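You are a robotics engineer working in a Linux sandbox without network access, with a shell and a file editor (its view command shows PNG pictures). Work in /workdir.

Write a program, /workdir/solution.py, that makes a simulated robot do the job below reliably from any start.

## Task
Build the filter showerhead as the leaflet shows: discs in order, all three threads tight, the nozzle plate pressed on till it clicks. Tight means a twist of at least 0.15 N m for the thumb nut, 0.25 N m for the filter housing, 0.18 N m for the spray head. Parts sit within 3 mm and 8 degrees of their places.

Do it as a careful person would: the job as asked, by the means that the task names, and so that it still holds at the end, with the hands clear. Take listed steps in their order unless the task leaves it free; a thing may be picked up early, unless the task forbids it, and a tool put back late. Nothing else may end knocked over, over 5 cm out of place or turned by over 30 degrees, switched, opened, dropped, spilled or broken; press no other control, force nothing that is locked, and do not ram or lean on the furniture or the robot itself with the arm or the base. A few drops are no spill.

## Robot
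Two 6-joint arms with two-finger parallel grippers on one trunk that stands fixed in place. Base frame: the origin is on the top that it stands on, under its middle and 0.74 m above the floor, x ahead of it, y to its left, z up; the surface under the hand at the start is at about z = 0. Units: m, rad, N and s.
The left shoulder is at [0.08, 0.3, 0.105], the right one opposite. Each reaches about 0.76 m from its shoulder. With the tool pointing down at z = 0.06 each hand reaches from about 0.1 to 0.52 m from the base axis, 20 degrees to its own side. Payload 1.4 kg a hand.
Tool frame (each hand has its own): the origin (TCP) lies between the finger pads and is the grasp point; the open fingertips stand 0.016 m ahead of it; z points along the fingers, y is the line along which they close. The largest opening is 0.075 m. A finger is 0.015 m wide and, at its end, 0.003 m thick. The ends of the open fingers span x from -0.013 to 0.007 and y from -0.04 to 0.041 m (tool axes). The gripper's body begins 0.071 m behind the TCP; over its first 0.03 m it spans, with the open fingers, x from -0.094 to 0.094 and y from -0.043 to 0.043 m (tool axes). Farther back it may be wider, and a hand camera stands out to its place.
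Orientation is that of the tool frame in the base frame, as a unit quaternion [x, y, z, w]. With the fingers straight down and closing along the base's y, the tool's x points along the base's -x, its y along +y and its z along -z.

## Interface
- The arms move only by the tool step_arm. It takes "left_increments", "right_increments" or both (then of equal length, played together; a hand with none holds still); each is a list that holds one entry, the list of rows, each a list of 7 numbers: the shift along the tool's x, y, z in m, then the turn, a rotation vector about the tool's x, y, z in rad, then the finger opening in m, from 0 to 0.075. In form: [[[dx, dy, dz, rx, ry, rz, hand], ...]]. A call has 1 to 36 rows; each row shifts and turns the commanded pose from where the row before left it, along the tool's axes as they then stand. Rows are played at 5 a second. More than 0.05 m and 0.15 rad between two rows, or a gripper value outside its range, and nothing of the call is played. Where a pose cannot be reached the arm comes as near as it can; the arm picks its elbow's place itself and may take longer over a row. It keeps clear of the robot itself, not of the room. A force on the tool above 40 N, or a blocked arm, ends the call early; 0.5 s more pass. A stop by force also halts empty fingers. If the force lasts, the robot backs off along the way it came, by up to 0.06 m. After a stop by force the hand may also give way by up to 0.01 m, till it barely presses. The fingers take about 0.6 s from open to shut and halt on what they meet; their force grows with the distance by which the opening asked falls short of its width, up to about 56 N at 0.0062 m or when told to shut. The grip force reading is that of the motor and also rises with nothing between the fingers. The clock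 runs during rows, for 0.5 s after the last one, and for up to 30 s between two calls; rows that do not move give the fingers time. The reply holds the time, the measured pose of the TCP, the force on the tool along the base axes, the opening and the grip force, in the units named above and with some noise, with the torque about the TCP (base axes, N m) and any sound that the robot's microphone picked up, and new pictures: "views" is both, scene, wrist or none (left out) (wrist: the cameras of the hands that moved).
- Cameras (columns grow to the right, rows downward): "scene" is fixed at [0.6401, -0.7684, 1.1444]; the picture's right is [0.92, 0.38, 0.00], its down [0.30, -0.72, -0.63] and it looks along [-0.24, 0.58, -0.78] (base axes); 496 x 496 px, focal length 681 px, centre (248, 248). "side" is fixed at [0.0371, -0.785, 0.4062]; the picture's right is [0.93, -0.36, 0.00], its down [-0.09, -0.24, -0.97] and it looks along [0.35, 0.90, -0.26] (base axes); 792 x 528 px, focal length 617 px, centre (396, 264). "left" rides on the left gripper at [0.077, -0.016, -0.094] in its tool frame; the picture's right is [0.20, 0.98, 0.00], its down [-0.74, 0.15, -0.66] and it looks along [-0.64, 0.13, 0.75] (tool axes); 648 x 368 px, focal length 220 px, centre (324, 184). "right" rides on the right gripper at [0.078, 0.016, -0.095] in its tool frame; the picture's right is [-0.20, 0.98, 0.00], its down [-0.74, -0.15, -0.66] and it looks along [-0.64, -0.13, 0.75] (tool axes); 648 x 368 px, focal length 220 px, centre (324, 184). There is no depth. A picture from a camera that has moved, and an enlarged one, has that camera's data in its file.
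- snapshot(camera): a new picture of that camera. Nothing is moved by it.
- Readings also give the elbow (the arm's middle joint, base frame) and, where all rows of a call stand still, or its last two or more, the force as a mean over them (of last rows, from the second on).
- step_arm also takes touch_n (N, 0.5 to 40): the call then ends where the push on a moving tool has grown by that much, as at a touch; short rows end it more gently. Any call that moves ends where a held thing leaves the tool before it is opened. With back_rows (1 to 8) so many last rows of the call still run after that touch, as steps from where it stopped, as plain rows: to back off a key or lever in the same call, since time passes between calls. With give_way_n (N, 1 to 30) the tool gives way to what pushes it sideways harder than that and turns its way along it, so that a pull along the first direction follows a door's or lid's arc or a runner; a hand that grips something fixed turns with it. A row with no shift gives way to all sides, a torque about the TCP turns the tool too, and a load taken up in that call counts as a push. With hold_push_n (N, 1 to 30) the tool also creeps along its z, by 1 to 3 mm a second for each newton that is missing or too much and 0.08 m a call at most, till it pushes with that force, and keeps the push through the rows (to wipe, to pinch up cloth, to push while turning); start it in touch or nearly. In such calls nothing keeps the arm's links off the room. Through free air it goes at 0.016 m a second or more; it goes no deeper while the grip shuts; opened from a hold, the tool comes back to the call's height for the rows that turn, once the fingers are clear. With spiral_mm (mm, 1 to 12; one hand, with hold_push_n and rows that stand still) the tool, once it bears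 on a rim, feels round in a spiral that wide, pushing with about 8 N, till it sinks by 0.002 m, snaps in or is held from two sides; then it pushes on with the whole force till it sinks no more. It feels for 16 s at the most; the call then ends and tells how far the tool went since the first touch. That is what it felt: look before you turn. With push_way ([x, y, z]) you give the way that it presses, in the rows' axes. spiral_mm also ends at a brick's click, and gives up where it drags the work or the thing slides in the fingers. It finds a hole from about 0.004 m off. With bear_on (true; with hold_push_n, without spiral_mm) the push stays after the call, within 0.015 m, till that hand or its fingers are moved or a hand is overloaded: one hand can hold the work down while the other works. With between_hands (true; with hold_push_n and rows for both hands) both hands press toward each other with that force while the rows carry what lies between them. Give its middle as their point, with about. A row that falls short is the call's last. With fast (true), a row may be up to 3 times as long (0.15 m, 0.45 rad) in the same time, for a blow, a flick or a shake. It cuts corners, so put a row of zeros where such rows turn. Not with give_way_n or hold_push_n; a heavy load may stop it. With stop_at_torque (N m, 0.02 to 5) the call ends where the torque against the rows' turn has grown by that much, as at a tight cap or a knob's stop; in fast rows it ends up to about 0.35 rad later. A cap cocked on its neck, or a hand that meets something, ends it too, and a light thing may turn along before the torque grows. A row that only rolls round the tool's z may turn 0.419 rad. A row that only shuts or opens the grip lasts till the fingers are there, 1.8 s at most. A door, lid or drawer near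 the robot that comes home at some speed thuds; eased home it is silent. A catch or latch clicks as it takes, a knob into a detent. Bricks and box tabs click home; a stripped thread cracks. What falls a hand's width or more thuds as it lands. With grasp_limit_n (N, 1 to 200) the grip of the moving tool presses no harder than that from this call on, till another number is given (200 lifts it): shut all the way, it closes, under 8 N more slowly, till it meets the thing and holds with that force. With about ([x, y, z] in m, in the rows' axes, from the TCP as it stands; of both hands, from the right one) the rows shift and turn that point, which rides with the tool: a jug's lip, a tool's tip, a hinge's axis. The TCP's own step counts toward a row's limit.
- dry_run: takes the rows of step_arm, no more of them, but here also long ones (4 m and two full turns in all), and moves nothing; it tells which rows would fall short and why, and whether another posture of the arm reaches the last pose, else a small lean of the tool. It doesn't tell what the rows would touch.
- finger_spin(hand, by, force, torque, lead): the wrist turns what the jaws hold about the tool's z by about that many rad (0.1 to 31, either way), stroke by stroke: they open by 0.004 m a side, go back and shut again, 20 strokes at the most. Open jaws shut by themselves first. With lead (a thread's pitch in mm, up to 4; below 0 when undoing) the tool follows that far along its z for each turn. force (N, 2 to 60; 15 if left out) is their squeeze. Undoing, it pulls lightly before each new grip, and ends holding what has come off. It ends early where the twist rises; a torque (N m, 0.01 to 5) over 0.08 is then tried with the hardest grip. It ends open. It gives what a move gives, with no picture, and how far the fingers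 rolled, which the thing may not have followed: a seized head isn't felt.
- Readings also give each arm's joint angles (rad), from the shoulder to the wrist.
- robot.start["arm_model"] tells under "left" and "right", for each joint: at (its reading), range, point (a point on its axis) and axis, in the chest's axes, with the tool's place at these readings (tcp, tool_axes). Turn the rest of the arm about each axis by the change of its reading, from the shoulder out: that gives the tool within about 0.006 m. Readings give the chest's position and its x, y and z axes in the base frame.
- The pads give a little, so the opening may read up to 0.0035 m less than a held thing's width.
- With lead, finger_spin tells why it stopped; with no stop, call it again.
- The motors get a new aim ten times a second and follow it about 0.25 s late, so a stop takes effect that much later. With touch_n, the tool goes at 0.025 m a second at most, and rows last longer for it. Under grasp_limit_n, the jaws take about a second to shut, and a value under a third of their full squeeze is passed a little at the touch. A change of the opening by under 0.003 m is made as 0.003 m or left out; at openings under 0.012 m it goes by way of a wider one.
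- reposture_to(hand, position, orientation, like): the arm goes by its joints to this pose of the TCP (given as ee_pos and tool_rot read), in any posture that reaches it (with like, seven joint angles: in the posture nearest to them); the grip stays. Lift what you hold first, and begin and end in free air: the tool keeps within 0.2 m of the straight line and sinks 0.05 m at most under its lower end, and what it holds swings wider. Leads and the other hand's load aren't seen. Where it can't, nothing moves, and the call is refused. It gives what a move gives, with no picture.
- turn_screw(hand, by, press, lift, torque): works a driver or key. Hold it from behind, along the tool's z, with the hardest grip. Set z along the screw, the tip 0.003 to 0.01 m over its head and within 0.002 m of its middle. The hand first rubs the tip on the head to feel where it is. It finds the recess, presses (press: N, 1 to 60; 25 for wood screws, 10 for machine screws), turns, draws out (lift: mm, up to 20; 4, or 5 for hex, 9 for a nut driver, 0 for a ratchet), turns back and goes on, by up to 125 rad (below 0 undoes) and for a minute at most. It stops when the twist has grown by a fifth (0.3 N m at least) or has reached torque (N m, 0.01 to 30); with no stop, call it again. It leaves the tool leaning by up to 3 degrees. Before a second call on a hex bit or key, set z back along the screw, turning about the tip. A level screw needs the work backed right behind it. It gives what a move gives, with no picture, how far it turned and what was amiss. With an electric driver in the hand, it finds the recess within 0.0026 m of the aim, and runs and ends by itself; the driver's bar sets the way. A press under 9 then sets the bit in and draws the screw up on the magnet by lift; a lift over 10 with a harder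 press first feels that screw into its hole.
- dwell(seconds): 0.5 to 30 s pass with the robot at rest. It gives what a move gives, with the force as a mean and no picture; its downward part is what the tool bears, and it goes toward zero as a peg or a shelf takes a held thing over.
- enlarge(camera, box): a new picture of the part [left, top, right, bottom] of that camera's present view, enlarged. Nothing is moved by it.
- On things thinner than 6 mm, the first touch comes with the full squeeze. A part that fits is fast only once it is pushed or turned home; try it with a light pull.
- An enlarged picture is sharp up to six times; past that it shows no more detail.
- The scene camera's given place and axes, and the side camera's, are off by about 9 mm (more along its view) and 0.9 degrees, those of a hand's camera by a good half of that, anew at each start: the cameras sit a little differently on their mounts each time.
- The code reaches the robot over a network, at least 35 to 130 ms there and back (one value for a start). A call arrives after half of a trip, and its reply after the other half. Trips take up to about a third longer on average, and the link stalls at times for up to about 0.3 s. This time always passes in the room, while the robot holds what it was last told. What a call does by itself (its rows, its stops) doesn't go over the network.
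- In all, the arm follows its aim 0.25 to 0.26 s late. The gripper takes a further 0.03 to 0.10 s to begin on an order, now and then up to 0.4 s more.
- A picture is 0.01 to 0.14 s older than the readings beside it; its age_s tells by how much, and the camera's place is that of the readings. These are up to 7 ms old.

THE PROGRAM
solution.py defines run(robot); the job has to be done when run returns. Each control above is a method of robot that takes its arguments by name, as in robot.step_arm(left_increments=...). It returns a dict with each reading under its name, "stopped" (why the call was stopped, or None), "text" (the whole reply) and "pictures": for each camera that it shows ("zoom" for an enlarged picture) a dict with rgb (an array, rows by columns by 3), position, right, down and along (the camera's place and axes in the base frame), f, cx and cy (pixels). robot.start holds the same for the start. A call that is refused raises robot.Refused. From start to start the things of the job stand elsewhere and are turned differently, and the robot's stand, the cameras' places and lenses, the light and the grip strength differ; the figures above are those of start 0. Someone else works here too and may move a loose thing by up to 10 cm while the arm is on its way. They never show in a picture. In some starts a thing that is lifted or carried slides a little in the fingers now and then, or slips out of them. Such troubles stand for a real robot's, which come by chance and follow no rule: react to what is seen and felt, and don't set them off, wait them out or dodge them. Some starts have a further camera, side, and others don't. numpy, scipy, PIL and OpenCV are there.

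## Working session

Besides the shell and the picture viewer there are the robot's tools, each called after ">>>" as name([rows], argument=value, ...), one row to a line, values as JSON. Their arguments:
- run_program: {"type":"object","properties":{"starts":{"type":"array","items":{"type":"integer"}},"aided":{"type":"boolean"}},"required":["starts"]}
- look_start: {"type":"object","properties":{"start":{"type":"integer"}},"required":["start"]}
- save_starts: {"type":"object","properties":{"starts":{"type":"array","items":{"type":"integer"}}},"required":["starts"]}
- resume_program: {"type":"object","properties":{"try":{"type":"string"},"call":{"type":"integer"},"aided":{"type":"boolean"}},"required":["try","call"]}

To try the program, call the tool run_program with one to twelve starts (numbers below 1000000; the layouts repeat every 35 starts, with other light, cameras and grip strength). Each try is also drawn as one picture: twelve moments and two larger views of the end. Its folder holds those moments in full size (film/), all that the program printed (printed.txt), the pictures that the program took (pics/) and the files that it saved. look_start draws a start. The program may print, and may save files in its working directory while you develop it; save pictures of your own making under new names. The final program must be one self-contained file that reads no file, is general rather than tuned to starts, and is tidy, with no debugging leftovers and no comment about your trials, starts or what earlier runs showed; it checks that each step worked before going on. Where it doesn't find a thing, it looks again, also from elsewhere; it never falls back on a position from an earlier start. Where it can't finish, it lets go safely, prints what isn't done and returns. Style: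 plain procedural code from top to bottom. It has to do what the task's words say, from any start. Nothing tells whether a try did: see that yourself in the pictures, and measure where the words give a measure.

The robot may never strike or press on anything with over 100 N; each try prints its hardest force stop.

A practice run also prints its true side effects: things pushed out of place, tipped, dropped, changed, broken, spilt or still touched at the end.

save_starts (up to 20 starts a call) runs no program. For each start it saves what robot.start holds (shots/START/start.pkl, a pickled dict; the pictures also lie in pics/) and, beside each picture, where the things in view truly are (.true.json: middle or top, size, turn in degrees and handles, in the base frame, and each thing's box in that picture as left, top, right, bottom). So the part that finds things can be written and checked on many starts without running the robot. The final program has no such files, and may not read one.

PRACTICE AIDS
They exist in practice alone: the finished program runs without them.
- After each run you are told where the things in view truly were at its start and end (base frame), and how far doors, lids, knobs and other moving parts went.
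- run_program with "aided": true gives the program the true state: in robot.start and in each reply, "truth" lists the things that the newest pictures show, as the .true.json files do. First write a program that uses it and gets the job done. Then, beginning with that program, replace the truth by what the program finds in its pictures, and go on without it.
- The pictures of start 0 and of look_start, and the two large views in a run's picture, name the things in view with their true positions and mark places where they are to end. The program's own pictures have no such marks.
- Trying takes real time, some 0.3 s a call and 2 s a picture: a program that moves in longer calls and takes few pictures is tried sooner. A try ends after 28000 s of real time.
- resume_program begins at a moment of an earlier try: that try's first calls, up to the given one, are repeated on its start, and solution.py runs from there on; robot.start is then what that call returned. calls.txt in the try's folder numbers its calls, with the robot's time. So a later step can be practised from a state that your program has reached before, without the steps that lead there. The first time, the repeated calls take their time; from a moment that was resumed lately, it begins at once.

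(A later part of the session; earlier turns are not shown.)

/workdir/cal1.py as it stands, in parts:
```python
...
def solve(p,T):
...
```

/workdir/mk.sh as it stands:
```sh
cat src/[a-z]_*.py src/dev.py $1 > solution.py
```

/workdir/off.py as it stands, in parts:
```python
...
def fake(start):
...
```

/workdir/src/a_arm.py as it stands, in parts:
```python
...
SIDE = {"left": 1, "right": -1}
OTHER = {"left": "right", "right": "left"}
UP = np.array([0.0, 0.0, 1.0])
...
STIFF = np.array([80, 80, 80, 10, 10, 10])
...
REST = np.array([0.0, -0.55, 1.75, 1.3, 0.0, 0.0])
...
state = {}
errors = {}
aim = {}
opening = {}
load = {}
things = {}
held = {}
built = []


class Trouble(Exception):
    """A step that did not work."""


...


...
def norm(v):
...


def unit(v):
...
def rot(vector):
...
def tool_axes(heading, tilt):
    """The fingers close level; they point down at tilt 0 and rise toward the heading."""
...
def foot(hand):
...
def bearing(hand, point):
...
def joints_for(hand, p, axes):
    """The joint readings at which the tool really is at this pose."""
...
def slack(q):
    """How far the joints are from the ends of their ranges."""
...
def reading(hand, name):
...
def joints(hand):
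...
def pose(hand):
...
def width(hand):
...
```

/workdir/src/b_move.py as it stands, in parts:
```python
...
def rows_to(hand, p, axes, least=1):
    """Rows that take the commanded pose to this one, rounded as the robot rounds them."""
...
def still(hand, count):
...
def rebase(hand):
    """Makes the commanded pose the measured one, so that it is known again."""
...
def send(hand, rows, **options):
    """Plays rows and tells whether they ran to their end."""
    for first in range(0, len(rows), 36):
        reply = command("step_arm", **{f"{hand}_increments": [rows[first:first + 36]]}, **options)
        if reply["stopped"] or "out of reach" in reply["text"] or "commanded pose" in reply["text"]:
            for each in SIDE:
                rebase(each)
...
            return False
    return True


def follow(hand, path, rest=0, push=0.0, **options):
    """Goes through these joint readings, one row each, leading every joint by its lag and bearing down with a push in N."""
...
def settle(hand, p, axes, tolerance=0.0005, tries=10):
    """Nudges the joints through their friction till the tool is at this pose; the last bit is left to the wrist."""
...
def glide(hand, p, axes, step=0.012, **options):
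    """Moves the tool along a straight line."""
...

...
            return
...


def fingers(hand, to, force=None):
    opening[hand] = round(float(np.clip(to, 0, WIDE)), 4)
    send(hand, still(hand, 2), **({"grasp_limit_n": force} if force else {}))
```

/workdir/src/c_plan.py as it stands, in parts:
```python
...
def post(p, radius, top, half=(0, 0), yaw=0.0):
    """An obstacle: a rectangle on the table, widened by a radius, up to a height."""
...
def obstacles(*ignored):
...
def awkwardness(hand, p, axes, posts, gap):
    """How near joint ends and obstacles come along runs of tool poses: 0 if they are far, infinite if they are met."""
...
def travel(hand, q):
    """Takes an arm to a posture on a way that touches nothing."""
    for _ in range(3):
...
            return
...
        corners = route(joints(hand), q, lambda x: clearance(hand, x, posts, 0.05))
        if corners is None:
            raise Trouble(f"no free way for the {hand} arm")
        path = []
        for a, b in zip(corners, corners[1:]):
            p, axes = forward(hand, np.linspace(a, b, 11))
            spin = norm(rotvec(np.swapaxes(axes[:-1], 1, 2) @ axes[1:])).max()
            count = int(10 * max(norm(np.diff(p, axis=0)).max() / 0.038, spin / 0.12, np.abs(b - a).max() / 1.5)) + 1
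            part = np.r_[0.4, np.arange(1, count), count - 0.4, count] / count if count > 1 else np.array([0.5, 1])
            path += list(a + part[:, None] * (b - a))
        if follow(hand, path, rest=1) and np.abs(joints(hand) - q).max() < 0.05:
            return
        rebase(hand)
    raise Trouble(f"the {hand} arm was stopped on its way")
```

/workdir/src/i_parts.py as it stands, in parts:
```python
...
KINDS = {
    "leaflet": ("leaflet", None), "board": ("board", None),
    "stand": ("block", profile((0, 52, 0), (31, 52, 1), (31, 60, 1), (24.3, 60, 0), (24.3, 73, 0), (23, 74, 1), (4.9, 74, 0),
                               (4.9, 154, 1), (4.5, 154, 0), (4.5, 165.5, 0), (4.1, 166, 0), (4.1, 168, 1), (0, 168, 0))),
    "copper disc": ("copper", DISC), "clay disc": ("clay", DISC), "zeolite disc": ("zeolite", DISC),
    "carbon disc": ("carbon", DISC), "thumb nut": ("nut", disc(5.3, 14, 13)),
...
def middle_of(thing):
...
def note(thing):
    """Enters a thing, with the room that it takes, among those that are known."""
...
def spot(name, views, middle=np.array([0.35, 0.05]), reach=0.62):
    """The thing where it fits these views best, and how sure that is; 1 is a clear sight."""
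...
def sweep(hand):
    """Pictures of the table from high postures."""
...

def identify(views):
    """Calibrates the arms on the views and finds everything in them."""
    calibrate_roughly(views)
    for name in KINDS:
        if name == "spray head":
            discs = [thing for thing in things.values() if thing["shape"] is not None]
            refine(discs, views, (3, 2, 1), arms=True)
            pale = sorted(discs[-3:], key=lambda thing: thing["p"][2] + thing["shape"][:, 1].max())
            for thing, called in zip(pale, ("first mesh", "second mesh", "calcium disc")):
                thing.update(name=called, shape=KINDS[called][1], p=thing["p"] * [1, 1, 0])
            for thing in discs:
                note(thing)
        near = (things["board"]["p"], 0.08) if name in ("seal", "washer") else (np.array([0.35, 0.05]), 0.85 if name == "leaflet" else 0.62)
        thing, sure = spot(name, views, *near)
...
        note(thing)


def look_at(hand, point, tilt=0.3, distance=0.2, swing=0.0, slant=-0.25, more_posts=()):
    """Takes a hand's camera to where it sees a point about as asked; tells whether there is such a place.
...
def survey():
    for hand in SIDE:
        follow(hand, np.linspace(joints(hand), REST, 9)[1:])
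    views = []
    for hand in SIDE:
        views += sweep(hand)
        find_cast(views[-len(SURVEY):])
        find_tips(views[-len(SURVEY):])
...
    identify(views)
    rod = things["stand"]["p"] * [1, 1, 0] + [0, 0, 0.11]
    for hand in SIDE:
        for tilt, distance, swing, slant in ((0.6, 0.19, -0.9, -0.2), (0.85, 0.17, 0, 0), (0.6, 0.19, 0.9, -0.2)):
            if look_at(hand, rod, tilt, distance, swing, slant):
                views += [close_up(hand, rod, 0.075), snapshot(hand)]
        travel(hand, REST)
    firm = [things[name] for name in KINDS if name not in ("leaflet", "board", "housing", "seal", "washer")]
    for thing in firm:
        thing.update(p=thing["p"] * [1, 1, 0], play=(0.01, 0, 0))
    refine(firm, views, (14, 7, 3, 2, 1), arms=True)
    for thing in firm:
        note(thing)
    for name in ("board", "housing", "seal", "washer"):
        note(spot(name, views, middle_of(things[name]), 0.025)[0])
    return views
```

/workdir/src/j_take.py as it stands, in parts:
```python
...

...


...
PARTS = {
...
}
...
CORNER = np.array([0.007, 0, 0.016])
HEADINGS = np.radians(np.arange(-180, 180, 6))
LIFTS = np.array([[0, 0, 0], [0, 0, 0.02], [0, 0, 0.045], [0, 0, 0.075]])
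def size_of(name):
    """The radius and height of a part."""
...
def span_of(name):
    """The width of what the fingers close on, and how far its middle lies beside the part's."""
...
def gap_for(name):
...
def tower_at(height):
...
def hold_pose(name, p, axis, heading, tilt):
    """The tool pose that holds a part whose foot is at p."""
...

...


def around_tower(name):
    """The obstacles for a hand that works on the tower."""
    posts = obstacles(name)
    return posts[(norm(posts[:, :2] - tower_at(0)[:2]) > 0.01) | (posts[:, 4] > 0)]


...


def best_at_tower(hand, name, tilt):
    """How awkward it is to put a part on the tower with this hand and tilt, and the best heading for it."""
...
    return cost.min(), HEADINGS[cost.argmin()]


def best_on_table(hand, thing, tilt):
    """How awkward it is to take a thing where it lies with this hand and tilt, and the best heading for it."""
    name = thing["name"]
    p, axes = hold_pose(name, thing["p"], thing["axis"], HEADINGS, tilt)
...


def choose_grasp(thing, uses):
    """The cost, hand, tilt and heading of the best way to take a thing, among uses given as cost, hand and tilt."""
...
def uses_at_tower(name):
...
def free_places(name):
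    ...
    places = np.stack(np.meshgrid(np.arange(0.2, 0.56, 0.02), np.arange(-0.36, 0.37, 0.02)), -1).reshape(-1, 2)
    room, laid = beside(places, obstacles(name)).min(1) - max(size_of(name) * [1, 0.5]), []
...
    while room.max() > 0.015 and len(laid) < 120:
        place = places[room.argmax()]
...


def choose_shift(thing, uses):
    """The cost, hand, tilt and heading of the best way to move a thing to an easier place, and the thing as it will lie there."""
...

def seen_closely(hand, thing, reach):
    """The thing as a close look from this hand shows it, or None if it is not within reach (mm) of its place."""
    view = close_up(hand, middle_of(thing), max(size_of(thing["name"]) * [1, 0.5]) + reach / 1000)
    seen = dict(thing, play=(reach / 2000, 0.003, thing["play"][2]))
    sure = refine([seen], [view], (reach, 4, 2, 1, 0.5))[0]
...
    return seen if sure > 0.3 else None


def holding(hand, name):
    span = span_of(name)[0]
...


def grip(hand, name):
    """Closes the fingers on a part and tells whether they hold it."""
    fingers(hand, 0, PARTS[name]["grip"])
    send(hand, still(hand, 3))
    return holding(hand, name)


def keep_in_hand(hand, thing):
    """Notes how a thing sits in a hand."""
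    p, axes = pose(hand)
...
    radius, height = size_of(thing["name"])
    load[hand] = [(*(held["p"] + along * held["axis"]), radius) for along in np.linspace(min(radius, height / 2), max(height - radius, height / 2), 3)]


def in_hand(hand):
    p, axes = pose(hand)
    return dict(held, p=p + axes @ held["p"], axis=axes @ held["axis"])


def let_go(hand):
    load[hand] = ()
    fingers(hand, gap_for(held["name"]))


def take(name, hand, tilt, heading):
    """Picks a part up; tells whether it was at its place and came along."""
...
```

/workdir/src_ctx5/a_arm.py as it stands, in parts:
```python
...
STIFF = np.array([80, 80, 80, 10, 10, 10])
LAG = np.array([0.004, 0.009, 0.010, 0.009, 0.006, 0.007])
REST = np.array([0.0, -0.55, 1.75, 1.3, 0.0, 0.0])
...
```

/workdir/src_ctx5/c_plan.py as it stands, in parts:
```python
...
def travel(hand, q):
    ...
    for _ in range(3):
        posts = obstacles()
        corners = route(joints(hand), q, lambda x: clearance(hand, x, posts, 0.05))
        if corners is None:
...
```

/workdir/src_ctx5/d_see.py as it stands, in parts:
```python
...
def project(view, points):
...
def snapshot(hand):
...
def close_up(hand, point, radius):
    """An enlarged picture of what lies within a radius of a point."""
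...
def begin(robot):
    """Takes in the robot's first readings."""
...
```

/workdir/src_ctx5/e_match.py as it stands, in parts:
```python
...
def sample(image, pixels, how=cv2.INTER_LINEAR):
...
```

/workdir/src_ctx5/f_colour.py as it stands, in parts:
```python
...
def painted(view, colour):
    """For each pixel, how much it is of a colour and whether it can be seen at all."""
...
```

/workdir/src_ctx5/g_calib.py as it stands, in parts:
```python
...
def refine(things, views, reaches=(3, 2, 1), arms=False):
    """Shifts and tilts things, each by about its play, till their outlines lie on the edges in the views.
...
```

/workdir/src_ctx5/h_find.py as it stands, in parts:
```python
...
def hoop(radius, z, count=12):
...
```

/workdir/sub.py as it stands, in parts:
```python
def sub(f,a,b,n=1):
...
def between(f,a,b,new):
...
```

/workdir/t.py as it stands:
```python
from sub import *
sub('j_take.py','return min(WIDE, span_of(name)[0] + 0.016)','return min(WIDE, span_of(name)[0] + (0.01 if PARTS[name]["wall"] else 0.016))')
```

```bash
cd /workdir && cp -r src src_ctx5 && cat > ed.py <<'E'
from sub import *
sub('a_arm.py','LAG = np.array([0.004, 0.009, 0.010, 0.009, 0.006, 0.007])','LAG = np.array([0.004, 0.012, 0.012, 0.011, 0.006, 0.006])')
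sub('a_arm.py','''    """A step that did not work."""
''','''    """A step that did not work."""


class Slip(Trouble):
    """A part that left the fingers."""
''')
sub('a_arm.py','held = {}\n','held = {}\nbuilt = []\n')
sub('b_move.py','''                rebase(each)
            return False
''','''                rebase(each)
            if len(load[hand]) and "left the tool" in reply["text"]:
                raise Slip(f"the {held['name']} slipped out of the fingers")
            return False
''')
sub('b_move.py','''def fingers(hand''','''def sink(hand, p, axes, depth=0.012):
    """Lowers the tool to a pose or onto what holds it up; over the last depth, each short move makes up for the one before."""
    goals = p + np.arange(max(pose(hand)[0][2] - p[2], 0.0031) // 0.0015, -1, -1)[:, None] * 0.0015 * UP
    first = max(1, len(goals) - int(depth / 0.0015))
    out = unit((p - foot(hand)) * [1, 1, 0])
    across = np.cross(UP, out)
    free = glide(hand, goals[first], axes, 0.0015 * max(1, first // 5))
    for goal in goals[first:-1]:
        off = goal - pose(hand)[0]
        if not free or off[2] < -0.005:
            return
        shift = 0.6 * (off @ out) * out + (abs(off @ across) > 0.0005) * (off @ across) * across + (0.3 * off[2] - 0.0015) * UP
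        free = send(hand, rows_to(hand, aim[hand][0] + shift, aim[hand][1]))


def fingers(hand''')
sub('c_plan.py','''        posts = obstacles()
        corners''','''        posts = obstacles(*[held["name"]] if len(load[hand]) else [])
        corners''')
between('j_take.py','def fitting','CORNER =','''def fitting(entry, lands, seat, tips, beyond, grip, tilts, wall=False):
    return {"entry": entry / 1000, "lands": lands / 1000, "seat": seat / 1000, "tips": tips / 1000, "beyond": beyond / 1000,
            "grip": grip, "tilts": np.radians(tilts), "wall": wall}


# The parts in the leaflet's order. Heights (mm) of a part's foot where it meets the tower, where it is let go and where it ends up;
# how far the fingertips stand over its foot and beyond its middle; the grip in N; the tilts of the hand that suit it.
PARTS = {
    "seal": fitting(74, 72.5, 60, 1.5, 0, 12, (48, 44), wall=True),
    "first mesh": fitting(168, 74, 74, 0.7, 0.5, 15, (42,)),
    "copper disc": fitting(168, 82, 82, 1.5, 1, 15, (38, 42)),
    "calcium disc": fitting(168, 95, 95, 1.5, 1, 15, (34, 38, 30, 42)),
    "carbon disc": fitting(168, 108, 108, 1.5, 1, 15, (34, 38, 30, 42)),
    "clay disc": fitting(168, 121, 121, 1.5, 1, 15, (34, 38, 30, 42)),
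    "zeolite disc": fitting(168, 134, 134, 1.5, 1, 15, (34, 38, 30, 42)),
    "second mesh": fitting(168, 147, 147, 0.7, 0.5, 15, (34, 38, 30, 42)),
    "thumb nut": fitting(168, 164, 155, 3.5, 1.5, 30, (38, 42, 34, 30)),
    "housing": fitting(155, 70.7, 65.2, 70, 10, 30, (60, 66, 72, 78, 84, 90)),
    "flow limiter": fitting(196, 187, 185, 11.5, 1, 10, (42, 46, 38, 34, 30)),
    "washer": fitting(205, 203, 196.2, 2, 0, 12, (42, 46, 50, 38, 34, 30), wall=True),
    "spray head": fitting(201, 188, 183, 39, 4, 30, (50, 55, 45, 60, 40)),
    "nozzle plate": fitting(245, 238.2, 236.7, 1.5, 1, 15, (42, 38, 34)),
}
# For each thread: the twist (N m) at which running it down ends, and that to which it is tightened, well over what is asked.
THREADS = {"thumb nut": (0.22, 0.3), "housing": (0.28, 0.45), "spray head": (0.22, 0.34)}
''')
between('j_take.py','def around_tower','def best_on_table','''def clear_height(name):
    """The height of a part's foot at which it is well above the tower."""
    return max(PARTS[name]["entry"], 0.168) + 0.02


def around_tower(name):
    """The obstacles for a hand that works on the tower."""
    posts = obstacles(name)
    return posts[(norm(posts[:, :2] - tower_at(0)[:2]) > 0.01) | (posts[:, 4] > 0)]


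def heading_costs(hand, name, p, axes, gap):
    """How awkward each heading is for going down the tower; the tool poses are those for height 0."""
    heights = np.linspace(PARTS[name]["seat"], clear_height(name), 4)
    cost = awkwardness(hand, p[:, None] + heights[:, None] * UP, axes[:, None], around_tower(name), gap)
    return cost + 0.2 * abs((HEADINGS - bearing(hand, tower_at(0)) + np.pi) % (2 * np.pi) - np.pi)


def best_at_tower(hand, name, tilt):
    """How awkward it is to put a part on the tower with this hand and tilt, and the best heading for it."""
    cost = heading_costs(hand, name, *hold_pose(name, tower_at(0), UP, HEADINGS, tilt), gap_for(name))
    return cost.min(), HEADINGS[cost.argmin()]


''')
sub('j_take.py','''.min(1) - max(size_of(name) * [1, 0.5]), []
''','''.min(1) - max(size_of(name) * [1, 0.5]), []
    around = np.c_[places, np.zeros(len(places))][:, None] + hoop(35, 0)
    bare = sum(sample(painted(view, "table"), project(view, around)) for view in state["views"])
    room[(bare[..., 0] / (bare[..., 1] + 0.1)).mean(-1) < 0.5] = 0
''')
between('j_take.py','def seen_closely',None,'''def seen_closely(hand, thing, reach):
    """The thing as a close look from this hand shows it, or None if it is not within reach (mm) of its place."""
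    view = close_up(hand, middle_of(thing), max(size_of(thing["name"]) * [1, 0.5]) + reach / 1000)
    seen = dict(thing, play=(reach / 2000, 0.003, thing["play"][2]))
    sure = refine([seen], [view], (reach, 4, 2, 1, 0.5))[0]
    trace("look", view, [seen], f"{thing['name']} {sure:.2f} {np.round((seen['p'] - thing['p']) * 1000, 1)} {np.round(seen['axis'], 2)}", [thing])  # dev
    return seen if sure > 0.3 else None


def holding(hand, name):
    span = span_of(name)[0]
    return max(span - 0.007, span / 5) < width(hand) < span + 0.003


def grip(hand, name):
    """Closes the fingers on a part and tells whether they hold it."""
    fingers(hand, 0, PARTS[name]["grip"])
    send(hand, still(hand, 3))
    return holding(hand, name)


def keep_in_hand(hand, thing):
    """Notes how a thing sits in a hand."""
    p, axes = pose(hand)
    held.update(thing, hand=hand, p=(thing["p"] - p) @ axes, axis=thing["axis"] @ axes)
    radius, height = size_of(thing["name"])
    load[hand] = [(*(held["p"] + along * held["axis"]), radius) for along in np.linspace(min(radius, height / 2), max(height - radius, height / 2), 3)]


def in_hand(hand):
    p, axes = pose(hand)
    return dict(held, p=p + axes @ held["p"], axis=axes @ held["axis"])


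def let_go(hand):
    load[hand] = ()
    fingers(hand, gap_for(held["name"]))


def take(name, hand, tilt, heading):
    """Picks a part up; tells whether it was at its place and came along."""
    thing = things[name]
    opening[hand] = gap_for(name)
    p, axes = hold_pose(name, thing["p"], thing["axis"], heading, tilt)
    travel(hand, joints_for(hand, p + LIFTS[-1], axes))
    for reach in (12, 5):
        thing = seen_closely(hand, thing, reach)
        if thing is None:
            glide(hand, p + LIFTS[-1], axes)
            return False
        p, axes = hold_pose(name, thing["p"], thing["axis"], heading, tilt)
        if reach > 5:
            near = p + (size_of(name)[1] * abs(thing["axis"][2]) / 4 + 0.018) * UP
            glide(hand, near + 0.002 * UP, axes, 0.01)
            settle(hand, near, axes, 0.001, 4)
    sink(hand, p, axes, 0.009)
    say("  at", np.round((pose(hand)[0] - p) * 1000, 1))  # dev
    gripped = grip(hand, name)
    say("  grip", status(hand))  # dev
    at, turned = pose(hand)
    keep_in_hand(hand, dict(thing, p=thing["p"] - ((middle_of(thing) - at) @ turned[:, 1] + span_of(name)[1]) * turned[:, 1]))
    if not gripped:
        let_go(hand)
    glide(hand, p + LIFTS[-1], axes)
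    return gripped


def carry_pose(hand, goal, axes=None, axis=UP):
    """The tool pose, with about these axes, at which the held part has its foot at the goal and this axis."""
    axes = pose(hand)[1] if axes is None else axes
    lean = np.cross(axes @ held["axis"], axis)
    axes = rot(unit(lean) * np.arcsin(norm(lean))) @ axes
    return goal - axes @ held["p"], axes


def lay_down(hand, laid, tilt):
    """Puts the held part on the table, to lie as given."""
    axes = hold_pose(laid["name"], laid["p"], laid["axis"], best_on_table(hand, laid, tilt)[1], tilt)[1]
    p, axes = carry_pose(hand, laid["p"], axes, laid["axis"])
    travel(hand, joints_for(hand, p + LIFTS[-1], axes))
    glide(hand, p + 0.015 * UP, axes)
    sink(hand, p - 0.002 * UP, axes, 0.009)
    let_go(hand)
    note(laid)
    glide(hand, p + LIFTS[-1], axes)


def find_again(name, place):
    """Looks for a part near a place, then all over the table."""
    views = []
    for hand in sorted(SIDE, key=lambda hand: norm(place - foot(hand))):
        for swing in (-0.6, 0.6):
            if len(views) < 2 and look_at(hand, place * [1, 1, 0], 0.2, 0.3, swing):
                views.append(snapshot(hand))
        travel(hand, REST)
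    thing, sure = spot(name, views, place, 0.16) if views else (None, 0)
    if views: say("  near", round(sure, 2), thing and thing["p"]); [trace("again", view, [thing] if thing else [], name) for view in views]  # dev
    if sure < 0.8:
        state["views"] = sweep("left") + sweep("right")
        thing, sure = spot(name, views + state["views"])
        say("  far", round(sure, 2), thing and thing["p"]); [trace("sweep", view, [thing] if thing else [], name, n=k) for k, view in enumerate(state["views"])]  # dev
    if sure < 0.6:
        raise Trouble(f"the {name} is nowhere to be seen")
    note(thing)


def fetch(name):
    """Takes a part in a way that suits the tower, by way of an easier place if need be; gives the hand and its tilt."""
    uses, shifted = uses_at_tower(name), False
    for _ in range(6):
        cost, hand, tilt, heading = choose_grasp(things[name], uses)
        shift = choose_shift(things[name], uses) if cost > 0.6 and not shifted or np.isinf(cost) else (np.inf,)
        laid = None
        say(name, hand, round(cost, 2), "shift", shift[:2])  # dev
        if shift[0] + 0.2 < cost:
            cost, hand, tilt, heading, laid = shift
        if np.isinf(cost):
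            raise Trouble(f"neither hand can take the {name}")
        travel(OTHER[hand], REST)
        say("  take", np.degrees([tilt, heading]).round(), np.round(things[name]["p"] * 1000), np.round(things[name]["axis"], 2))  # dev
        if not take(name, hand, tilt, heading):
            find_again(name, middle_of(things[name]))
        elif laid is None:
            return hand, tilt
        else:
            lay_down(hand, laid, tilt)
            travel(hand, REST)
            shifted = True
    raise Trouble(f"the {name} could not be picked up")
''')
sub('c_plan.py','''    for _ in range(3):
        posts''','''    for _ in range(3):
        if np.abs(joints(hand) - q).max() < 0.03 and abs(width(hand) - opening[hand]) * (not len(load[hand])) < 0.003:
            return
        posts''')
sub('i_parts.py','''    identify(views)
    rod''','''    state["views"] = list(views)
    identify(views)
    rod''')
sub('i_parts.py','''        thing["sure"] = sure
''','''        thing["sure"] = sure  # dev
''')
E
python3 ed.py
cat > src/k_fit.py <<'E'


# ---------------------------------------------------------------- putting a part on the tower

def watch_tower(hand, height, heading):
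    """Sets a hand's camera to see the tower across a heading; tells whether it got there."""
    swing = (heading - bearing(hand, tower_at(0))) % np.pi - np.pi / 2
    return look_at(hand, tower_at(height), 0.7, 0.25, swing, 0, [post(tower_at(0), 0.085, 0.4)])


def tower_in(view, height):
    """How far the tower seems shifted, at a height, and tilted in a view, and how sure that is."""
    tower = dict(things["stand"], play=(0.003, 0.0005, 0.01))
    sure = refine([tower], [view], (6, 3, 1.5, 0.7))[0]
    state["tower"] = tower  # dev
    return np.array([tower["p"] + height * tower["axis"] - tower_at(height), tower["axis"] - UP]), sure


def seen_on_tower(thing, hands, reach):
    """A part at the tower as the hands' cameras show it, measured from the tower itself; None if they do not show it."""
    weights, offsets = [], []
    for hand in hands:
        view = close_up(hand, thing["p"] - 0.005 * UP, 0.045)
        askew, sure = tower_in(view, thing["p"][2])
        part = dict(thing, p=thing["p"] + askew[0], play=(reach / 2000, reach / 2000, 0.1))
        clear = refine([part], [view], (reach, 3, 1.5, 0.7))[0]
        trace("tower", view, [state["tower"], part], f"{hand} {sure:.2f} {clear:.2f} {np.round(askew[0] * 1000, 1)} {np.round((part['p'] - askew[0] - tower_at(0)) * 1000, 1)} {np.round(np.degrees(part['axis'] - askew[1])[:2], 1)}", [things["stand"], thing])  # dev
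        if min(sure, clear) > 0.2:
            side = unit(np.cross(UP, thing["p"] - view["p"]))
            weights.append(np.outer(side, side) + 0.03 * np.eye(3))
            offsets.append(weights[-1] @ (np.array([part["p"], part["axis"]]) - askew).T)
    if not weights:
        return None
    p, axis = np.linalg.solve(sum(weights), sum(offsets)).T
    return dict(thing, p=p, axis=unit(axis))


def align(hand, hands, goal):
    """Measures how the part sits in the fingers and brings it upright to the goal over the tower."""
    for reach in (10, 4, 4, 4):
        part = seen_on_tower(in_hand(hand), hands, reach)
        if part is None:
            raise Trouble(f"the {held['name']} is not seen in the fingers")
        keep_in_hand(hand, part)
        say("  off", np.round((part["p"] - goal) * 1000, 1), np.round(np.degrees(part["axis"][:2]), 1))  # dev
        settle(hand, *carry_pose(hand, goal), 0.0007, 4)
        if norm((part["p"] - goal)[:2]) < 0.002 and norm(part["axis"][:2]) < 0.05:
            return


def lower(hand, name, offset):
    """Lets the held part down to where it lands; tells whether it got there."""
    entry, lands = PARTS[name]["entry"], PARTS[name]["lands"]
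    sink(hand, *carry_pose(hand, tower_at(max(entry - 0.006, lands - 0.002)) + offset), 0.015)
    say("  sunk", np.round((in_hand(hand)["p"] - tower_at(0)) * 1000, 1), status(hand))  # dev
    if in_hand(hand)["p"][2] > max(entry - 0.003, lands + 0.002):
        return False
    if lands < entry - 0.007:
        sink(hand, *carry_pose(hand, tower_at(lands - 0.002) + offset), 0.006)
        say("  landed", np.round((in_hand(hand)["p"] - tower_at(0)) * 1000, 1), status(hand))  # dev
    return in_hand(hand)["p"][2] < lands + 0.003


def rise(hand, height):
    p, axes = pose(hand)
    glide(hand, p + height * UP, axes, 0.008)


def put_on(name):
    """Fetches a part and lets it go on the tower."""
    hand, tilt = fetch(name)
    heading, over = best_at_tower(hand, name, tilt)[1], PARTS[name]["entry"] + 0.008
    p, axes = carry_pose(hand, tower_at(0), tool_axes(heading, tilt))
    travel(hand, joints_for(hand, p + clear_height(name) * UP, axes))
    hands = [hand, OTHER[hand]] if watch_tower(OTHER[hand], over, heading) else [hand]
    glide(hand, p + (over + 0.002) * UP, axes, 0.006)
    settle(hand, p + over * UP, axes, 0.001, 3)
    for offset in np.vstack([np.zeros((2, 3)), hoop(1.2, 0, 4)]):
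        align(hand, hands, tower_at(over) + offset)
        if lower(hand, name, offset):
            break
        rise(hand, over - in_hand(hand)["p"][2])
    else:
        raise Trouble(f"the {name} does not go on")
    let_go(hand)
    note(dict(things[name], p=tower_at(PARTS[name]["lands"]), axis=UP))
    rise(hand, clear_height(name) - PARTS[name]["lands"])
    return hands


# ---------------------------------------------------------------- driving a part home

def tips_height(hand):
    p, axes = pose(hand)
    return (p + axes @ CORNER)[2]


def tips_over(name, tilt, gap, avoided=()):
    """Brings the handiest pair of fingertips over the tower, across the avoided headings; gives the hand, heading and pose for height 0."""
    axes = tool_axes(HEADINGS, tilt)
    p = tower_at(0) - axes @ CORNER
    costs = {hand: heading_costs(hand, name, p, axes, gap) + sum(np.cos(HEADINGS - heading) ** 2 for heading in avoided) for hand in SIDE}
    hand = min(SIDE, key=lambda hand: costs[hand].min())
    k = costs[hand].argmin()
    if np.isinf(costs[hand][k]):
        raise Trouble(f"neither hand can press on the {name}")
    travel(OTHER[hand], REST)
    opening[hand] = gap
    travel(hand, joints_for(hand, p[k] + (clear_height(name) + 0.01) * UP, axes[k]))
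    return hand, HEADINGS[k], p[k], axes[k]


def bear_down(hand, goal, force):
    """Pushes down toward a posture ever harder, up to a force or a snap, and eases off; tells whether a snap was heard."""
    heard, push = False, 0
    while push < force and not heard:
        if not follow(hand, [goal] * 3, 1, push + np.array([1, 2, 3])):
            return "heard:" in state["reply"]["text"]
        heard, push = "heard:" in state["reply"]["text"], push + 3
    say("  pushed", push, round(tips_height(hand) * 1000, 1), status(hand))  # dev
    follow(hand, [joints(hand)] * (push // 3 + 1), 1, np.arange(push, -1, -3))
    return heard


def comb(name):
    """Pushes a ring down its seat with a fingertip on each side, in two directions; tells whether it is felt there."""
    entry, top = PARTS[name]["entry"], PARTS[name]["seat"] + size_of(name)[1]
    used, felt = [], 0
    for _ in range(5):
        hand, heading, p, axes = tips_over(name, np.radians(50), round(2 * KINDS[name][1][0, 0] + 0.001, 4), used[-1:])
        glide(hand, p + (entry + 0.015) * UP, axes, 0.008)
        settle(hand, p + (entry + 0.013) * UP, axes, 0.001, 3)
        view = close_up(hand, tower_at(entry - 0.012), 0.045)
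        askew, sure = tower_in(view, entry)
        trace("comb", view, [state["tower"]], f"{hand} {sure:.2f} {np.round(askew[0] * 1000, 1)}", [things["stand"]])  # dev
        p = p + (sure > 0.2) * (askew[0] @ axes[:, 1]) * axes[:, 1]
        settle(hand, p + (entry + 0.012) * UP, axes, 0.0007, 3)
        sink(hand, p + (top - 0.001) * UP, axes, 0.03)
        say("  combed", round(tips_height(hand) * 1000, 1))  # dev
        bear_down(hand, joints_for(hand, p + top * UP, axes), 6 if name == "seal" else 3)
        miss = tips_height(hand) - top
        trace("combed", close_up(hand, tower_at(top), 1.7 * size_of(name)[0]), [], f"{miss * 1000:.1f}")  # dev
        rise(hand, clear_height(name) - tips_height(hand))
        used, felt = used + [heading], (felt + 1) * (abs(miss) < 0.0025)
        if felt == 2 or miss < -0.0035:
            break
    return felt == 2


def press(name):
    """Presses on the middle of the plate with the shut fingertips; tells whether it clicked."""
    hand, _, p, axes = tips_over(name, np.radians(40), 0.0)
    top = PARTS[name]["lands"] + size_of(name)[1]
    sink(hand, p + (top - 0.002) * UP, axes)
    clicked = bear_down(hand, joints(hand), 36)
    rise(hand, 0.03)
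    return clicked


def twist(hand):
    """The clockwise twist that a hand puts on the tower."""
    return reading(hand, "moment")[2] + np.cross(pose(hand)[0] - tower_at(0), reading(hand, "ft_force"))[2]


def heading_of(hand):
    return np.arctan2(*pose(hand)[1][1::-1, 2])


def widest_stroke(name):
    """The hand and tilt that turn a part farthest at one go, the heading at which to come down, and the stroke's first and last."""
    strokes = []
    for hand in SIDE:
        for rank, tilt in enumerate(PARTS[name]["tilts"]):
            cost, heading = best_at_tower(hand, name, tilt)
            turns = np.radians(np.arange(-120, 121, 5))
            p, axes = hold_pose(name, tower_at(PARTS[name]["seat"]), UP, heading + turns, tilt)
            free = np.isfinite(awkwardness(hand, p[:, None], axes[:, None], around_tower(name), gap_for(name)))
            ends = np.r_[turns[~free | (slack(joints_for(hand, p, axes)) < 0.08)], turns[[0, -1]]]
            first, last = ends[ends >= 0].min() - 0.09, ends[ends <= 0].max() + 0.09
            strokes.append((cost + 0.1 * rank + last - first, hand, tilt, heading, heading + first, heading + last))
    if np.isinf(min(strokes)[0]):
        raise Trouble(f"neither hand can turn the {name}")
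    return min(strokes)[1:]


def screw(name):
    """Runs a part down its thread stroke by stroke and tightens it; tells whether the twist was reached."""
    hand, tilt, heading, first, last = widest_stroke(name)
    lands, seat, (snug, tight) = PARTS[name]["lands"], PARTS[name]["seat"], THREADS[name]
    say("  screw", hand, np.degrees([tilt, heading, first, last]).round())  # dev
    height, done = lands, False

    def turn_to(end, step, **options):
        headings = np.linspace(heading, end, int(abs(end - heading) / step) + 2)[1:]
        return follow(hand, joints_for(hand, *hold_pose(name, tower_at(height), UP, headings, tilt)), **options)

    travel(OTHER[hand], REST)
    opening[hand] = gap_for(name)
    travel(hand, joints_for(hand, *hold_pose(name, tower_at(clear_height(name)), UP, heading, tilt)))
    glide(hand, *hold_pose(name, tower_at(height), UP, heading, tilt), 0.008)
    for _ in range(int(60 / (first - last))):
        turn_to(first, 0.13)
        heading = first
        settle(hand, *hold_pose(name, tower_at(height), UP, heading, tilt), 0.001, 3)
        if not grip(hand, name):
            break
        if not turn_to(last, 0.08, push=2, stop_at_torque=snug):
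            heading, twists = heading_of(hand), [twist(hand)]
            while not done and heading > last and len(twists) < 16 and (len(twists) < 6 or twists[-1] > snug - 0.05):
                turn_to(heading - 0.025, 0.03, rest=2)
                heading, twists, done = heading - 0.025, twists + [twist(hand)], twist(hand) > tight
            say("  twists", np.round(twists, 2))  # dev
        heading = heading_of(hand)
        say("  stroke", np.degrees(heading).round(), round(twist(hand), 2), round(height * 1000, 1), round((tips_height(hand) - PARTS[name]["tips"]) * 1000, 1), width(hand))  # dev
        height = max(seat, height - 0.0016 * (first - heading) / (2 * np.pi))
        follow(hand, [joints(hand)] * 2)
        fingers(hand, gap_for(name))
        if done:
            break
    fingers(hand, gap_for(name))
    turn_to(best_at_tower(hand, name, tilt)[1], 0.13)
    rise(hand, clear_height(name) - height)
    return done
E
cat > src/l_run.py <<'E'


# ---------------------------------------------------------------- the job

def look_on_tower(name, height):
    """The part as a look at the tower from the side shows it at about a height, or None."""
    for hand in SIDE:
        travel(hand, REST)
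    for hand in sorted(SIDE, key=lambda hand: norm(tower_at(0) - foot(hand))):
        if watch_tower(hand, height, bearing(hand, tower_at(0)) + np.pi / 2):
            part = seen_on_tower(dict(things[name], p=tower_at(height), axis=UP), [hand], 8)
            travel(hand, REST)
            if part is not None:
                return part
    return None


def seated(name, part):
    return part is not None and norm(part["p"] - tower_at(PARTS[name]["seat"])) < 0.003 and norm(part["axis"][:2]) < 0.12


def fit(name):
    """Puts a part on the tower, drives it home and makes sure that it sits there."""
    seat = PARTS[name]["seat"]
    for _ in range(5):
        try:
            hands = put_on(name)
        except Slip:
            place = in_hand(held["hand"])["p"]
            say("SLIP", name, np.round(place * 1000))  # dev
            let_go(held["hand"])
            find_again(name, place)
            continue
        if PARTS[name]["wall"]:
            done = comb(name)
        elif name in THREADS:
            done = screw(name) and seated(name, look_on_tower(name, seat))
        elif name == "nozzle plate":
            done = press(name) and seated(name, look_on_tower(name, seat))
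        else:
            done = seated(name, seen_on_tower(dict(things[name], p=tower_at(seat), axis=UP), hands[-1:], 8)) or seated(name, look_on_tower(name, seat))
        if not done:
            raise Trouble(f"the {name} does not sit in its place")
        shape = KINDS[name][1] + [0, seat, 0]
        note(dict(things[name], p=tower_at(seat), axis=UP))
        things["stand"]["shape"] = np.vstack([things["stand"]["shape"], [0, shape[0, 1], 0], shape, [0, shape[-1, 1], 0]])
        built.append(name)
        return
    raise Trouble(f"the {name} keeps slipping out of the fingers")


def assemble():
    for name in PARTS:
        if name not in built:
            fit(name)
            done_with(name)  # dev


def run(robot):
    begin(robot)
    try:
        survey()
        done_with("survey")  # dev
        assemble()
    except (Trouble, robot.Refused) as trouble:
        print(f"Stopped: {trouble}. Not done: {', '.join(name for name in PARTS if name not in built)}.")
        checkpoint("stopped"); return  # dev
    for hand in SIDE:
        travel(hand, REST)
E
cat > src/dev.py <<'E'


# ---- development only
import pickle, time, os
np.set_printoptions(precision=4,suppress=True,linewidth=200)
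rad=np.radians
_command=command
def say(*a): open('log.txt','a').write(' '.join(str(x) for x in a)+'\n')
def command(name,**kw):
    r=_command(name,**kw); state['n']=state.get('n',0)+1
    if r.get('stopped'): say('STOP',state['n'],r['stopped'][:150])
    for l in r["text"].split("\n") if name!="dry_run" else []:
        if ('sound' in l or 'heard' in l or 'reach' in l or 'commanded' in l) and not l.startswith('stopped'): say('  TEXT',state['n'],l[:200])
    for t in r.get('truth',[]) or []: state.setdefault('truth',{})[t['name']]=t
    return r
SLIM=('hand','other','q','gap','f','c','rgb','p','R')
def slim(v): return {k:x for k,x in v.items() if k in SLIM}
def checkpoint(tag):
    s={k:v for k,v in state.items() if k not in('robot','views')}
    for h in SIDE:
        if ('tips',h) in s: s['tips',h]=({k:x for k,x in state['tips',h][0].items() if k in('hand','q','gap','f','c')},state['tips',h][1])
    s['reply']={k:v for k,v in state['reply'].items() if k!='pictures'}
    if 'views' in state and state.get('saved') is not state['views']:
        state['viewfile']=s['viewfile']=f'views_{state["n"]}.pkl'; pickle.dump([slim(v) for v in state['views']],open(s['viewfile'],'wb')); state['saved']=state['views']
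    s.pop('saved',None)
    pickle.dump((s,errors,aim,opening,load,things,held,built),open(f'ck_{tag.replace(" ","_")}.pkl','wb')); say('== checkpoint',tag,'call',state['n'],'t',state['reply']['t'],'cpu',round(time.process_time()))
def done_with(tag):
    if tag=='survey': say(' '.join(f"{n[:4]}:{t.get('sure',0)*100:.0f}" for n,t in things.items()))
    checkpoint(tag)
def restore(robot,path):
    s,*rest=pickle.load(open('/workdir/runs/'+path,'rb')); state.update(s,robot=robot)
    for a,b in zip((errors,aim,opening,load,things,held),rest): a.update(b)
    if len(rest)>6: built[:]=rest[6]; state['views']=pickle.load(open('/workdir/runs/'+os.path.dirname(path)+'/'+s['viewfile'],'rb'))
def status(h):
    return f"n{state['n']} F {reading(h,'ft_force')} w {width(h)} g {reading(h,'grasp_force')}"
TN={'first mesh':'mesh','second mesh':'mesh','housing':'filter housing','seal':'housing seal','washer':'rubber','copper disc':'copper','clay disc':'clay','zeolite disc':'zeo','carbon disc':'carb','calcium disc':'calc'}
def trace(tag,view,objs,text,first=(),n=None):
    if n is None: say(' ',tag,state['n'],text)
    os.makedirs('views',exist_ok=True)
    pickle.dump(dict(slim(view),objs=objs,first=first,text=text,errors=dict(errors),cast=state.get(('cast',view['hand']))),open(f'views/{state["n"]:04d}_{"" if n is None else "%02d_"%n}{tag}.pkl','wb'))
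def truth(name,h=None):
    r=command('step_arm',left_increments=[still('left',1)],views='both')
    for t in r.get('truth',[]):
        if t['name'].startswith(TN.get(name,name)):
            say('  TRUE',name,np.round(np.array(t['centre'])*1000).astype(int),'tilt',t['tilt'],'yaw',t['yaw'],'size',t['size'])
E
cat > t1.py <<'E'
from off import *
import time
say=print
for s in (0,3,6,12,20,24,29,33):
    fake(s); x=pickle.load(open(f'id{s}.pkl','rb')); errors.update(x[0]); things.clear(); things.update(x[1])
    for h in SIDE: state['reply']=dict(state['reply']); 
    _j=joints; joints=lambda h: REST
    keep=dict(things); out=[]
    for n in PARTS:
        if n in THREADS:
            t=time.time(); r=widest_stroke(n); out.append(f'{n[:5]} {r[0]} {np.degrees(r[1:]).round()} {time.time()-t:.1f}s')
        del things[n]
    print(s,keep['stand']['p'][:2].round(2),*out)
E
python3 t1.py 2>&1 | tail -12
```

```text
0 [ 0.41 -0.05] thumb right [ 38.  36. 111. -39.] 0.1s housi right [ 60.  36. 111. -39.] 0.2s spray right [ 50.  36. 101. -29.] 0.1s
3 [0.42 0.14] thumb left [ 38. -24.  51. -99.] 0.1s housi left [ 60. -24.  51. -99.] 0.1s spray left [ 50. -24.  41. -89.] 0.1s
6 [0.35 0.06] thumb left [  38.  -36.   34. -111.] 0.1s housi left [  60.  -36.   34. -116.] 0.1s spray left [  50.  -36.   24. -101.] 0.1s
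12 [0.42 0.06] thumb left [  38.  -36.   29. -101.] 0.1s housi left [  60.  -36.   39. -106.] 0.1s spray left [ 50. -36.  24. -96.] 0.1s
20 [ 0.4  -0.05] thumb right [ 38.  36. 106. -34.] 0.1s housi right [ 60.  36. 111. -39.] 0.1s spray right [ 50.  36.  96. -24.] 0.1s
24 [0.26 0.2 ] thumb left [ 38. -24.  41. -94.] 0.1s housi right [ 66.  66. 131.  16.] 0.1s spray left [ 50.  -6.  24. -76.] 0.1s
29 [0.3  0.07] thumb left [  38.  -42.   28. -117.] 0.1s housi left [  60.  -42.   28. -117.] 0.1s spray left [  50.  -42.   18. -102.] 0.1s
33 [0.32 0.2 ] thumb left [ 38. -18.  52. -93.] 0.1s housi left [ 60.   0.  50. -90.] 0.1s spray left [ 50. -18.  37. -78.] 0.1s
```

```bash
cd /workdir; sh mk.sh && python3 -m pyflakes solution.py 2>/dev/null | head; python3 -c "import solution"
```

```text
(no output)
```

>>> run_program(starts=[0,1,2,4], aided=true)

```text
start 0: the program ran to its end; ended at 1368 s after 874 calls; force stops 0; side effects: filter housing is still touched; picture: runs/045_start0/film.png
truly, at the start (base frame, m): housing seal middle [0.332, -0.222, 0.019], turned -85.0 degrees; mesh screen middle [0.548, -0.107, 0.004], turned 136.0 degrees; copper filter disc middle [0.422, 0.104, 0.007], turned -140.0 degrees; calcium filter disc middle [0.309, 0.22, 0.007], turned 124.0 degrees; carbon filter disc middle [0.504, 0.269, 0.007], turned 155.0 degrees; clay filter disc middle [0.542, 0.103, 0.007], turned 165.0 degrees; zeolite filter disc middle [0.411, 0.199, 0.007], turned 30.0 degrees; mesh screen middle [0.247, 0.054, 0.004], turned -2.0 degrees; flow limiter middle [0.33, -0.131, 0.01], turned 85.0 degrees; rubber washer middle [0.34, -0.28, 0.02], turned -90.0 degrees; thumb nut middle [0.33, 0.102, 0.007], turned -65.0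 degrees; filter housing middle [0.605, -0.172, 0.029], turned 79.0 degrees; spray head middle [0.299, -0.025, 0.031], turned 76.0 degrees; nozzle plate middle [0.427, -0.155, 0.007], turned -76.0 degrees; leaflet middle [0.715, 0.176, 0.133], turned -90.0 degrees
truly, at the end (base frame, m): housing seal middle [0.411, -0.05, 0.063], turned -59.0 degrees; mesh screen middle [0.411, -0.05, 0.078], turned -163.0 degrees; copper filter disc middle [0.41, -0.051, 0.088], turned -159.0 degrees; calcium filter disc middle [0.411, -0.051, 0.101], turned 94.0 degrees; carbon filter disc middle [0.41, -0.051, 0.114], turned 110.0 degrees; clay filter disc middle [0.41, -0.051, 0.127], turned 138.0 degrees; zeolite filter disc middle [0.409, -0.05, 0.14], turned -77.0 degrees; mesh screen middle [0.41, -0.049, 0.151], turned -48.0 degrees; flow limiter middle [0.33, -0.131, 0.01], turned 85.0 degrees; rubber washer middle [0.34, -0.28, 0.02], turned -90.0 degrees; thumb nut middle [0.41, -0.05, 0.161], turned -82.0 degrees; filter housing middle [0.408, -0.048, 0.202], turned -104.0 degrees; spray head middle [0.299, -0.025, 0.031], turned 76.0 degrees; nozzle plate middle [0.427, -0.155, 0.007], turned -76.0 degrees; leaflet middle [0.715, 0.176, 0.133], turned -90.0 degrees
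Stopped: the housing does not go on. Not done: housing, flow limiter, washer, spray head, nozzle plate.

start 1: the program ran to its end; ended at 1841 s after 1095 calls; force stops 1, the hardest at 40 N; side effects: none; picture: runs/045_start1/film.png
truly, at the start (base frame, m): housing seal middle [0.24, -0.215, 0.02], turned -90.0 degrees; mesh screen middle [0.389, 0.05, 0.004], turned -146.0 degrees; copper filter disc middle [0.333, 0.194, 0.007], turned 17.0 degrees; calcium filter disc middle [0.428, 0.343, 0.007], turned 17.0 degrees; carbon filter disc middle [0.412, 0.167, 0.007], turned -112.0 degrees; clay filter disc middle [0.108, 0.07, 0.007], turned -76.0 degrees; zeolite filter disc middle [0.227, 0.227, 0.007], turned 176.0 degrees; mesh screen middle [0.449, -0.111, 0.004], turned 86.0 degrees; flow limiter middle [0.319, -0.216, 0.01], turned 46.0 degrees; rubber washer middle [0.24, -0.28, 0.02], turned -90.0 degrees; thumb nut middle [0.397, 0.246, 0.007], turned -84.0 degrees; filter housing middle [0.462, -0.464, 0.029], turned -77.0 degrees; spray head middle [0.443, -0.269, 0.031], turned 107.0 degrees; nozzle plate middle [0.15, -0.078, 0.007], turned -151.0 degrees; leaflet middle [0.589, 0.225, 0.133], turned -91.0 degrees; masking tape middle [0.63, -0.61, 0.013], turned -95.0 degrees
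truly, at the end (base frame, m): housing seal middle [0.311, -0.05, 0.063], turned -117.0 degrees; mesh screen middle [0.31, -0.049, 0.078], turned -110.0 degrees; copper filter disc middle [0.311, -0.05, 0.088], turned -32.0 degrees; calcium filter disc middle [0.311, -0.05, 0.101], turned -56.0 degrees; carbon filter disc middle [0.311, -0.05, 0.114], turned -118.0 degrees; clay filter disc middle [0.31, -0.05, 0.127], turned -30.0 degrees; zeolite filter disc middle [0.31, -0.05, 0.14], turned 149.0 degrees; mesh screen middle [0.311, -0.05, 0.151], turned 108.0 degrees; flow limiter middle [0.31, -0.05, 0.195], turned 78.0 degrees; rubber washer middle [0.312, -0.053, 0.204], turned -166.0 degrees; thumb nut middle [0.31, -0.05, 0.161], turned -96.0 degrees; filter housing middle [0.31, -0.05, 0.131], turned -136.0 degrees; spray head middle [0.443, -0.269, 0.031], turned 107.0 degrees; nozzle plate middle [0.15, -0.078, 0.007], turned -151.0 degrees; leaflet middle [0.589, 0.225, 0.133], turned -91.0 degrees
Stopped: neither hand can take the washer. Not done: washer, spray head, nozzle plate.

start 2: the program ran to its end; ended at 240 s after 117 calls; force stops 1, the hardest at 45 N; side effects: filter seal is still touched; picture: runs/045_start2/film.png
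truly, at the start (base frame, m): housing seal middle [0.34, -0.215, 0.02], turned -90.0 degrees; mesh screen middle [0.306, 0.05, 0.004], turned -8.0 degrees; copper filter disc middle [0.174, 0.219, 0.007], turned 117.0 degrees; calcium filter disc middle [0.514, -0.141, 0.007], turned -2.0 degrees; carbon filter disc middle [0.393, 0.057, 0.007], turned -52.0 degrees; clay filter disc middle [0.225, 0.084, 0.007], turned -126.0 degrees; zeolite filter disc middle [0.443, 0.291, 0.007], turned -33.0 degrees; mesh screen middle [0.505, -0.015, 0.004], turned 82.0 degrees; flow limiter middle [0.457, -0.177, 0.01], turned 42.0 degrees; rubber washer middle [0.34, -0.28, 0.02], turned -90.0 degrees; thumb nut middle [0.44, 0.129, 0.007], turned -9.0 degrees; filter housing middle [0.554, -0.393, 0.029], turned -13.0 degrees; spray head middle [0.293, -0.123, 0.031], turned -63.0 degrees; nozzle plate middle [0.334, -0.477, 0.007], turned -164.0 degrees; leaflet middle [0.672, 0.128, 0.133], turned -90.0 degrees
truly, at the end (base frame, m): housing seal middle [0.409, -0.046, 0.071], turned -92.0 degrees; mesh screen middle [0.306, 0.05, 0.004], turned -8.0 degrees; copper filter disc middle [0.174, 0.219, 0.007], turned 117.0 degrees; calcium filter disc middle [0.514, -0.141, 0.007], turned -2.0 degrees; carbon filter disc middle [0.393, 0.057, 0.007], turned -52.0 degrees; clay filter disc middle [0.225, 0.084, 0.007], turned -126.0 degrees; zeolite filter disc middle [0.443, 0.291, 0.007], turned -33.0 degrees; mesh screen middle [0.505, -0.015, 0.004], turned 82.0 degrees; flow limiter middle [0.457, -0.177, 0.01], turned 42.0 degrees; rubber washer middle [0.34, -0.28, 0.02], turned -90.0 degrees; thumb nut middle [0.44, 0.129, 0.007], turned -9.0 degrees; filter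 housing middle [0.554, -0.393, 0.029], turned -13.0 degrees; spray head middle [0.293, -0.123, 0.031], turned -63.0 degrees; nozzle plate middle [0.334, -0.477, 0.007], turned -164.0 degrees; leaflet middle [0.672, 0.128, 0.133], turned -90.0 degrees
Stopped: the seal does not sit in its place. Not done: seal, first mesh, copper disc, calcium disc, carbon disc, clay disc, zeolite disc, second mesh, thumb nut, housing, flow limiter, washer, spray head, nozzle plate.

start 4: the program ran to its end; ended at 1751 s after 1055 calls; force stops 0; side effects: filter limiter is still touched; picture: runs/045_start4/film.png
truly, at the start (base frame, m): housing seal middle [0.34, -0.215, 0.02], turned -90.0 degrees; mesh screen middle [0.211, -0.059, 0.004], turned 176.0 degrees; copper filter disc middle [0.141, 0.086, 0.007], turned 41.0 degrees; calcium filter disc middle [0.319, -0.014, 0.007], turned -157.0 degrees; carbon filter disc middle [0.422, 0.171, 0.007], turned 87.0 degrees; clay filter disc middle [0.219, 0.269, 0.007], turned -37.0 degrees; zeolite filter disc middle [0.42, 0.318, 0.007], turned 56.0 degrees; mesh screen middle [0.5, 0.087, 0.004], turned -38.0 degrees; flow limiter middle [0.578, -0.352, 0.01], turned 149.0 degrees; rubber washer middle [0.34, -0.28, 0.02], turned -90.0 degrees; thumb nut middle [0.309, 0.197, 0.007], turned 23.0 degrees; filter housing middle [0.554, -0.449, 0.029], turned -12.0 degrees; spray head middle [0.518, -0.053, 0.031], turned 68.0 degrees; nozzle plate middle [0.223, -0.153, 0.007], turned 92.0 degrees; leaflet middle [0.679, 0.232, 0.133], turned -89.0 degrees
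truly, at the end (base frame, m): housing seal middle [0.411, -0.05, 0.063], turned -18.0 degrees; mesh screen middle [0.411, -0.05, 0.078], turned 158.0 degrees; copper filter disc middle [0.411, -0.049, 0.088], turned 6.0 degrees; calcium filter disc middle [0.411, -0.05, 0.101], turned -179.0 degrees; carbon filter disc middle [0.41, -0.049, 0.114], turned 9.0 degrees; clay filter disc middle [0.411, -0.05, 0.127], turned -147.0 degrees; zeolite filter disc middle [0.41, -0.049, 0.14], turned -38.0 degrees; mesh screen middle [0.411, -0.05, 0.151], turned -106.0 degrees; flow limiter middle [0.41, -0.05, 0.212], turned -170.0 degrees; thumb nut middle [0.41, -0.05, 0.161], turned -51.0 degrees; filter housing middle [0.41, -0.05, 0.131], turned 150.0 degrees; spray head middle [0.518, -0.053, 0.031], turned 68.0 degrees; nozzle plate middle [0.223, -0.153, 0.007], turned 92.0 degrees; leaflet middle [0.679, 0.232, 0.133], turned -89.0 degrees
Stopped: the flow limiter does not go on. Not done: flow limiter, washer, spray head, nozzle plate.
```

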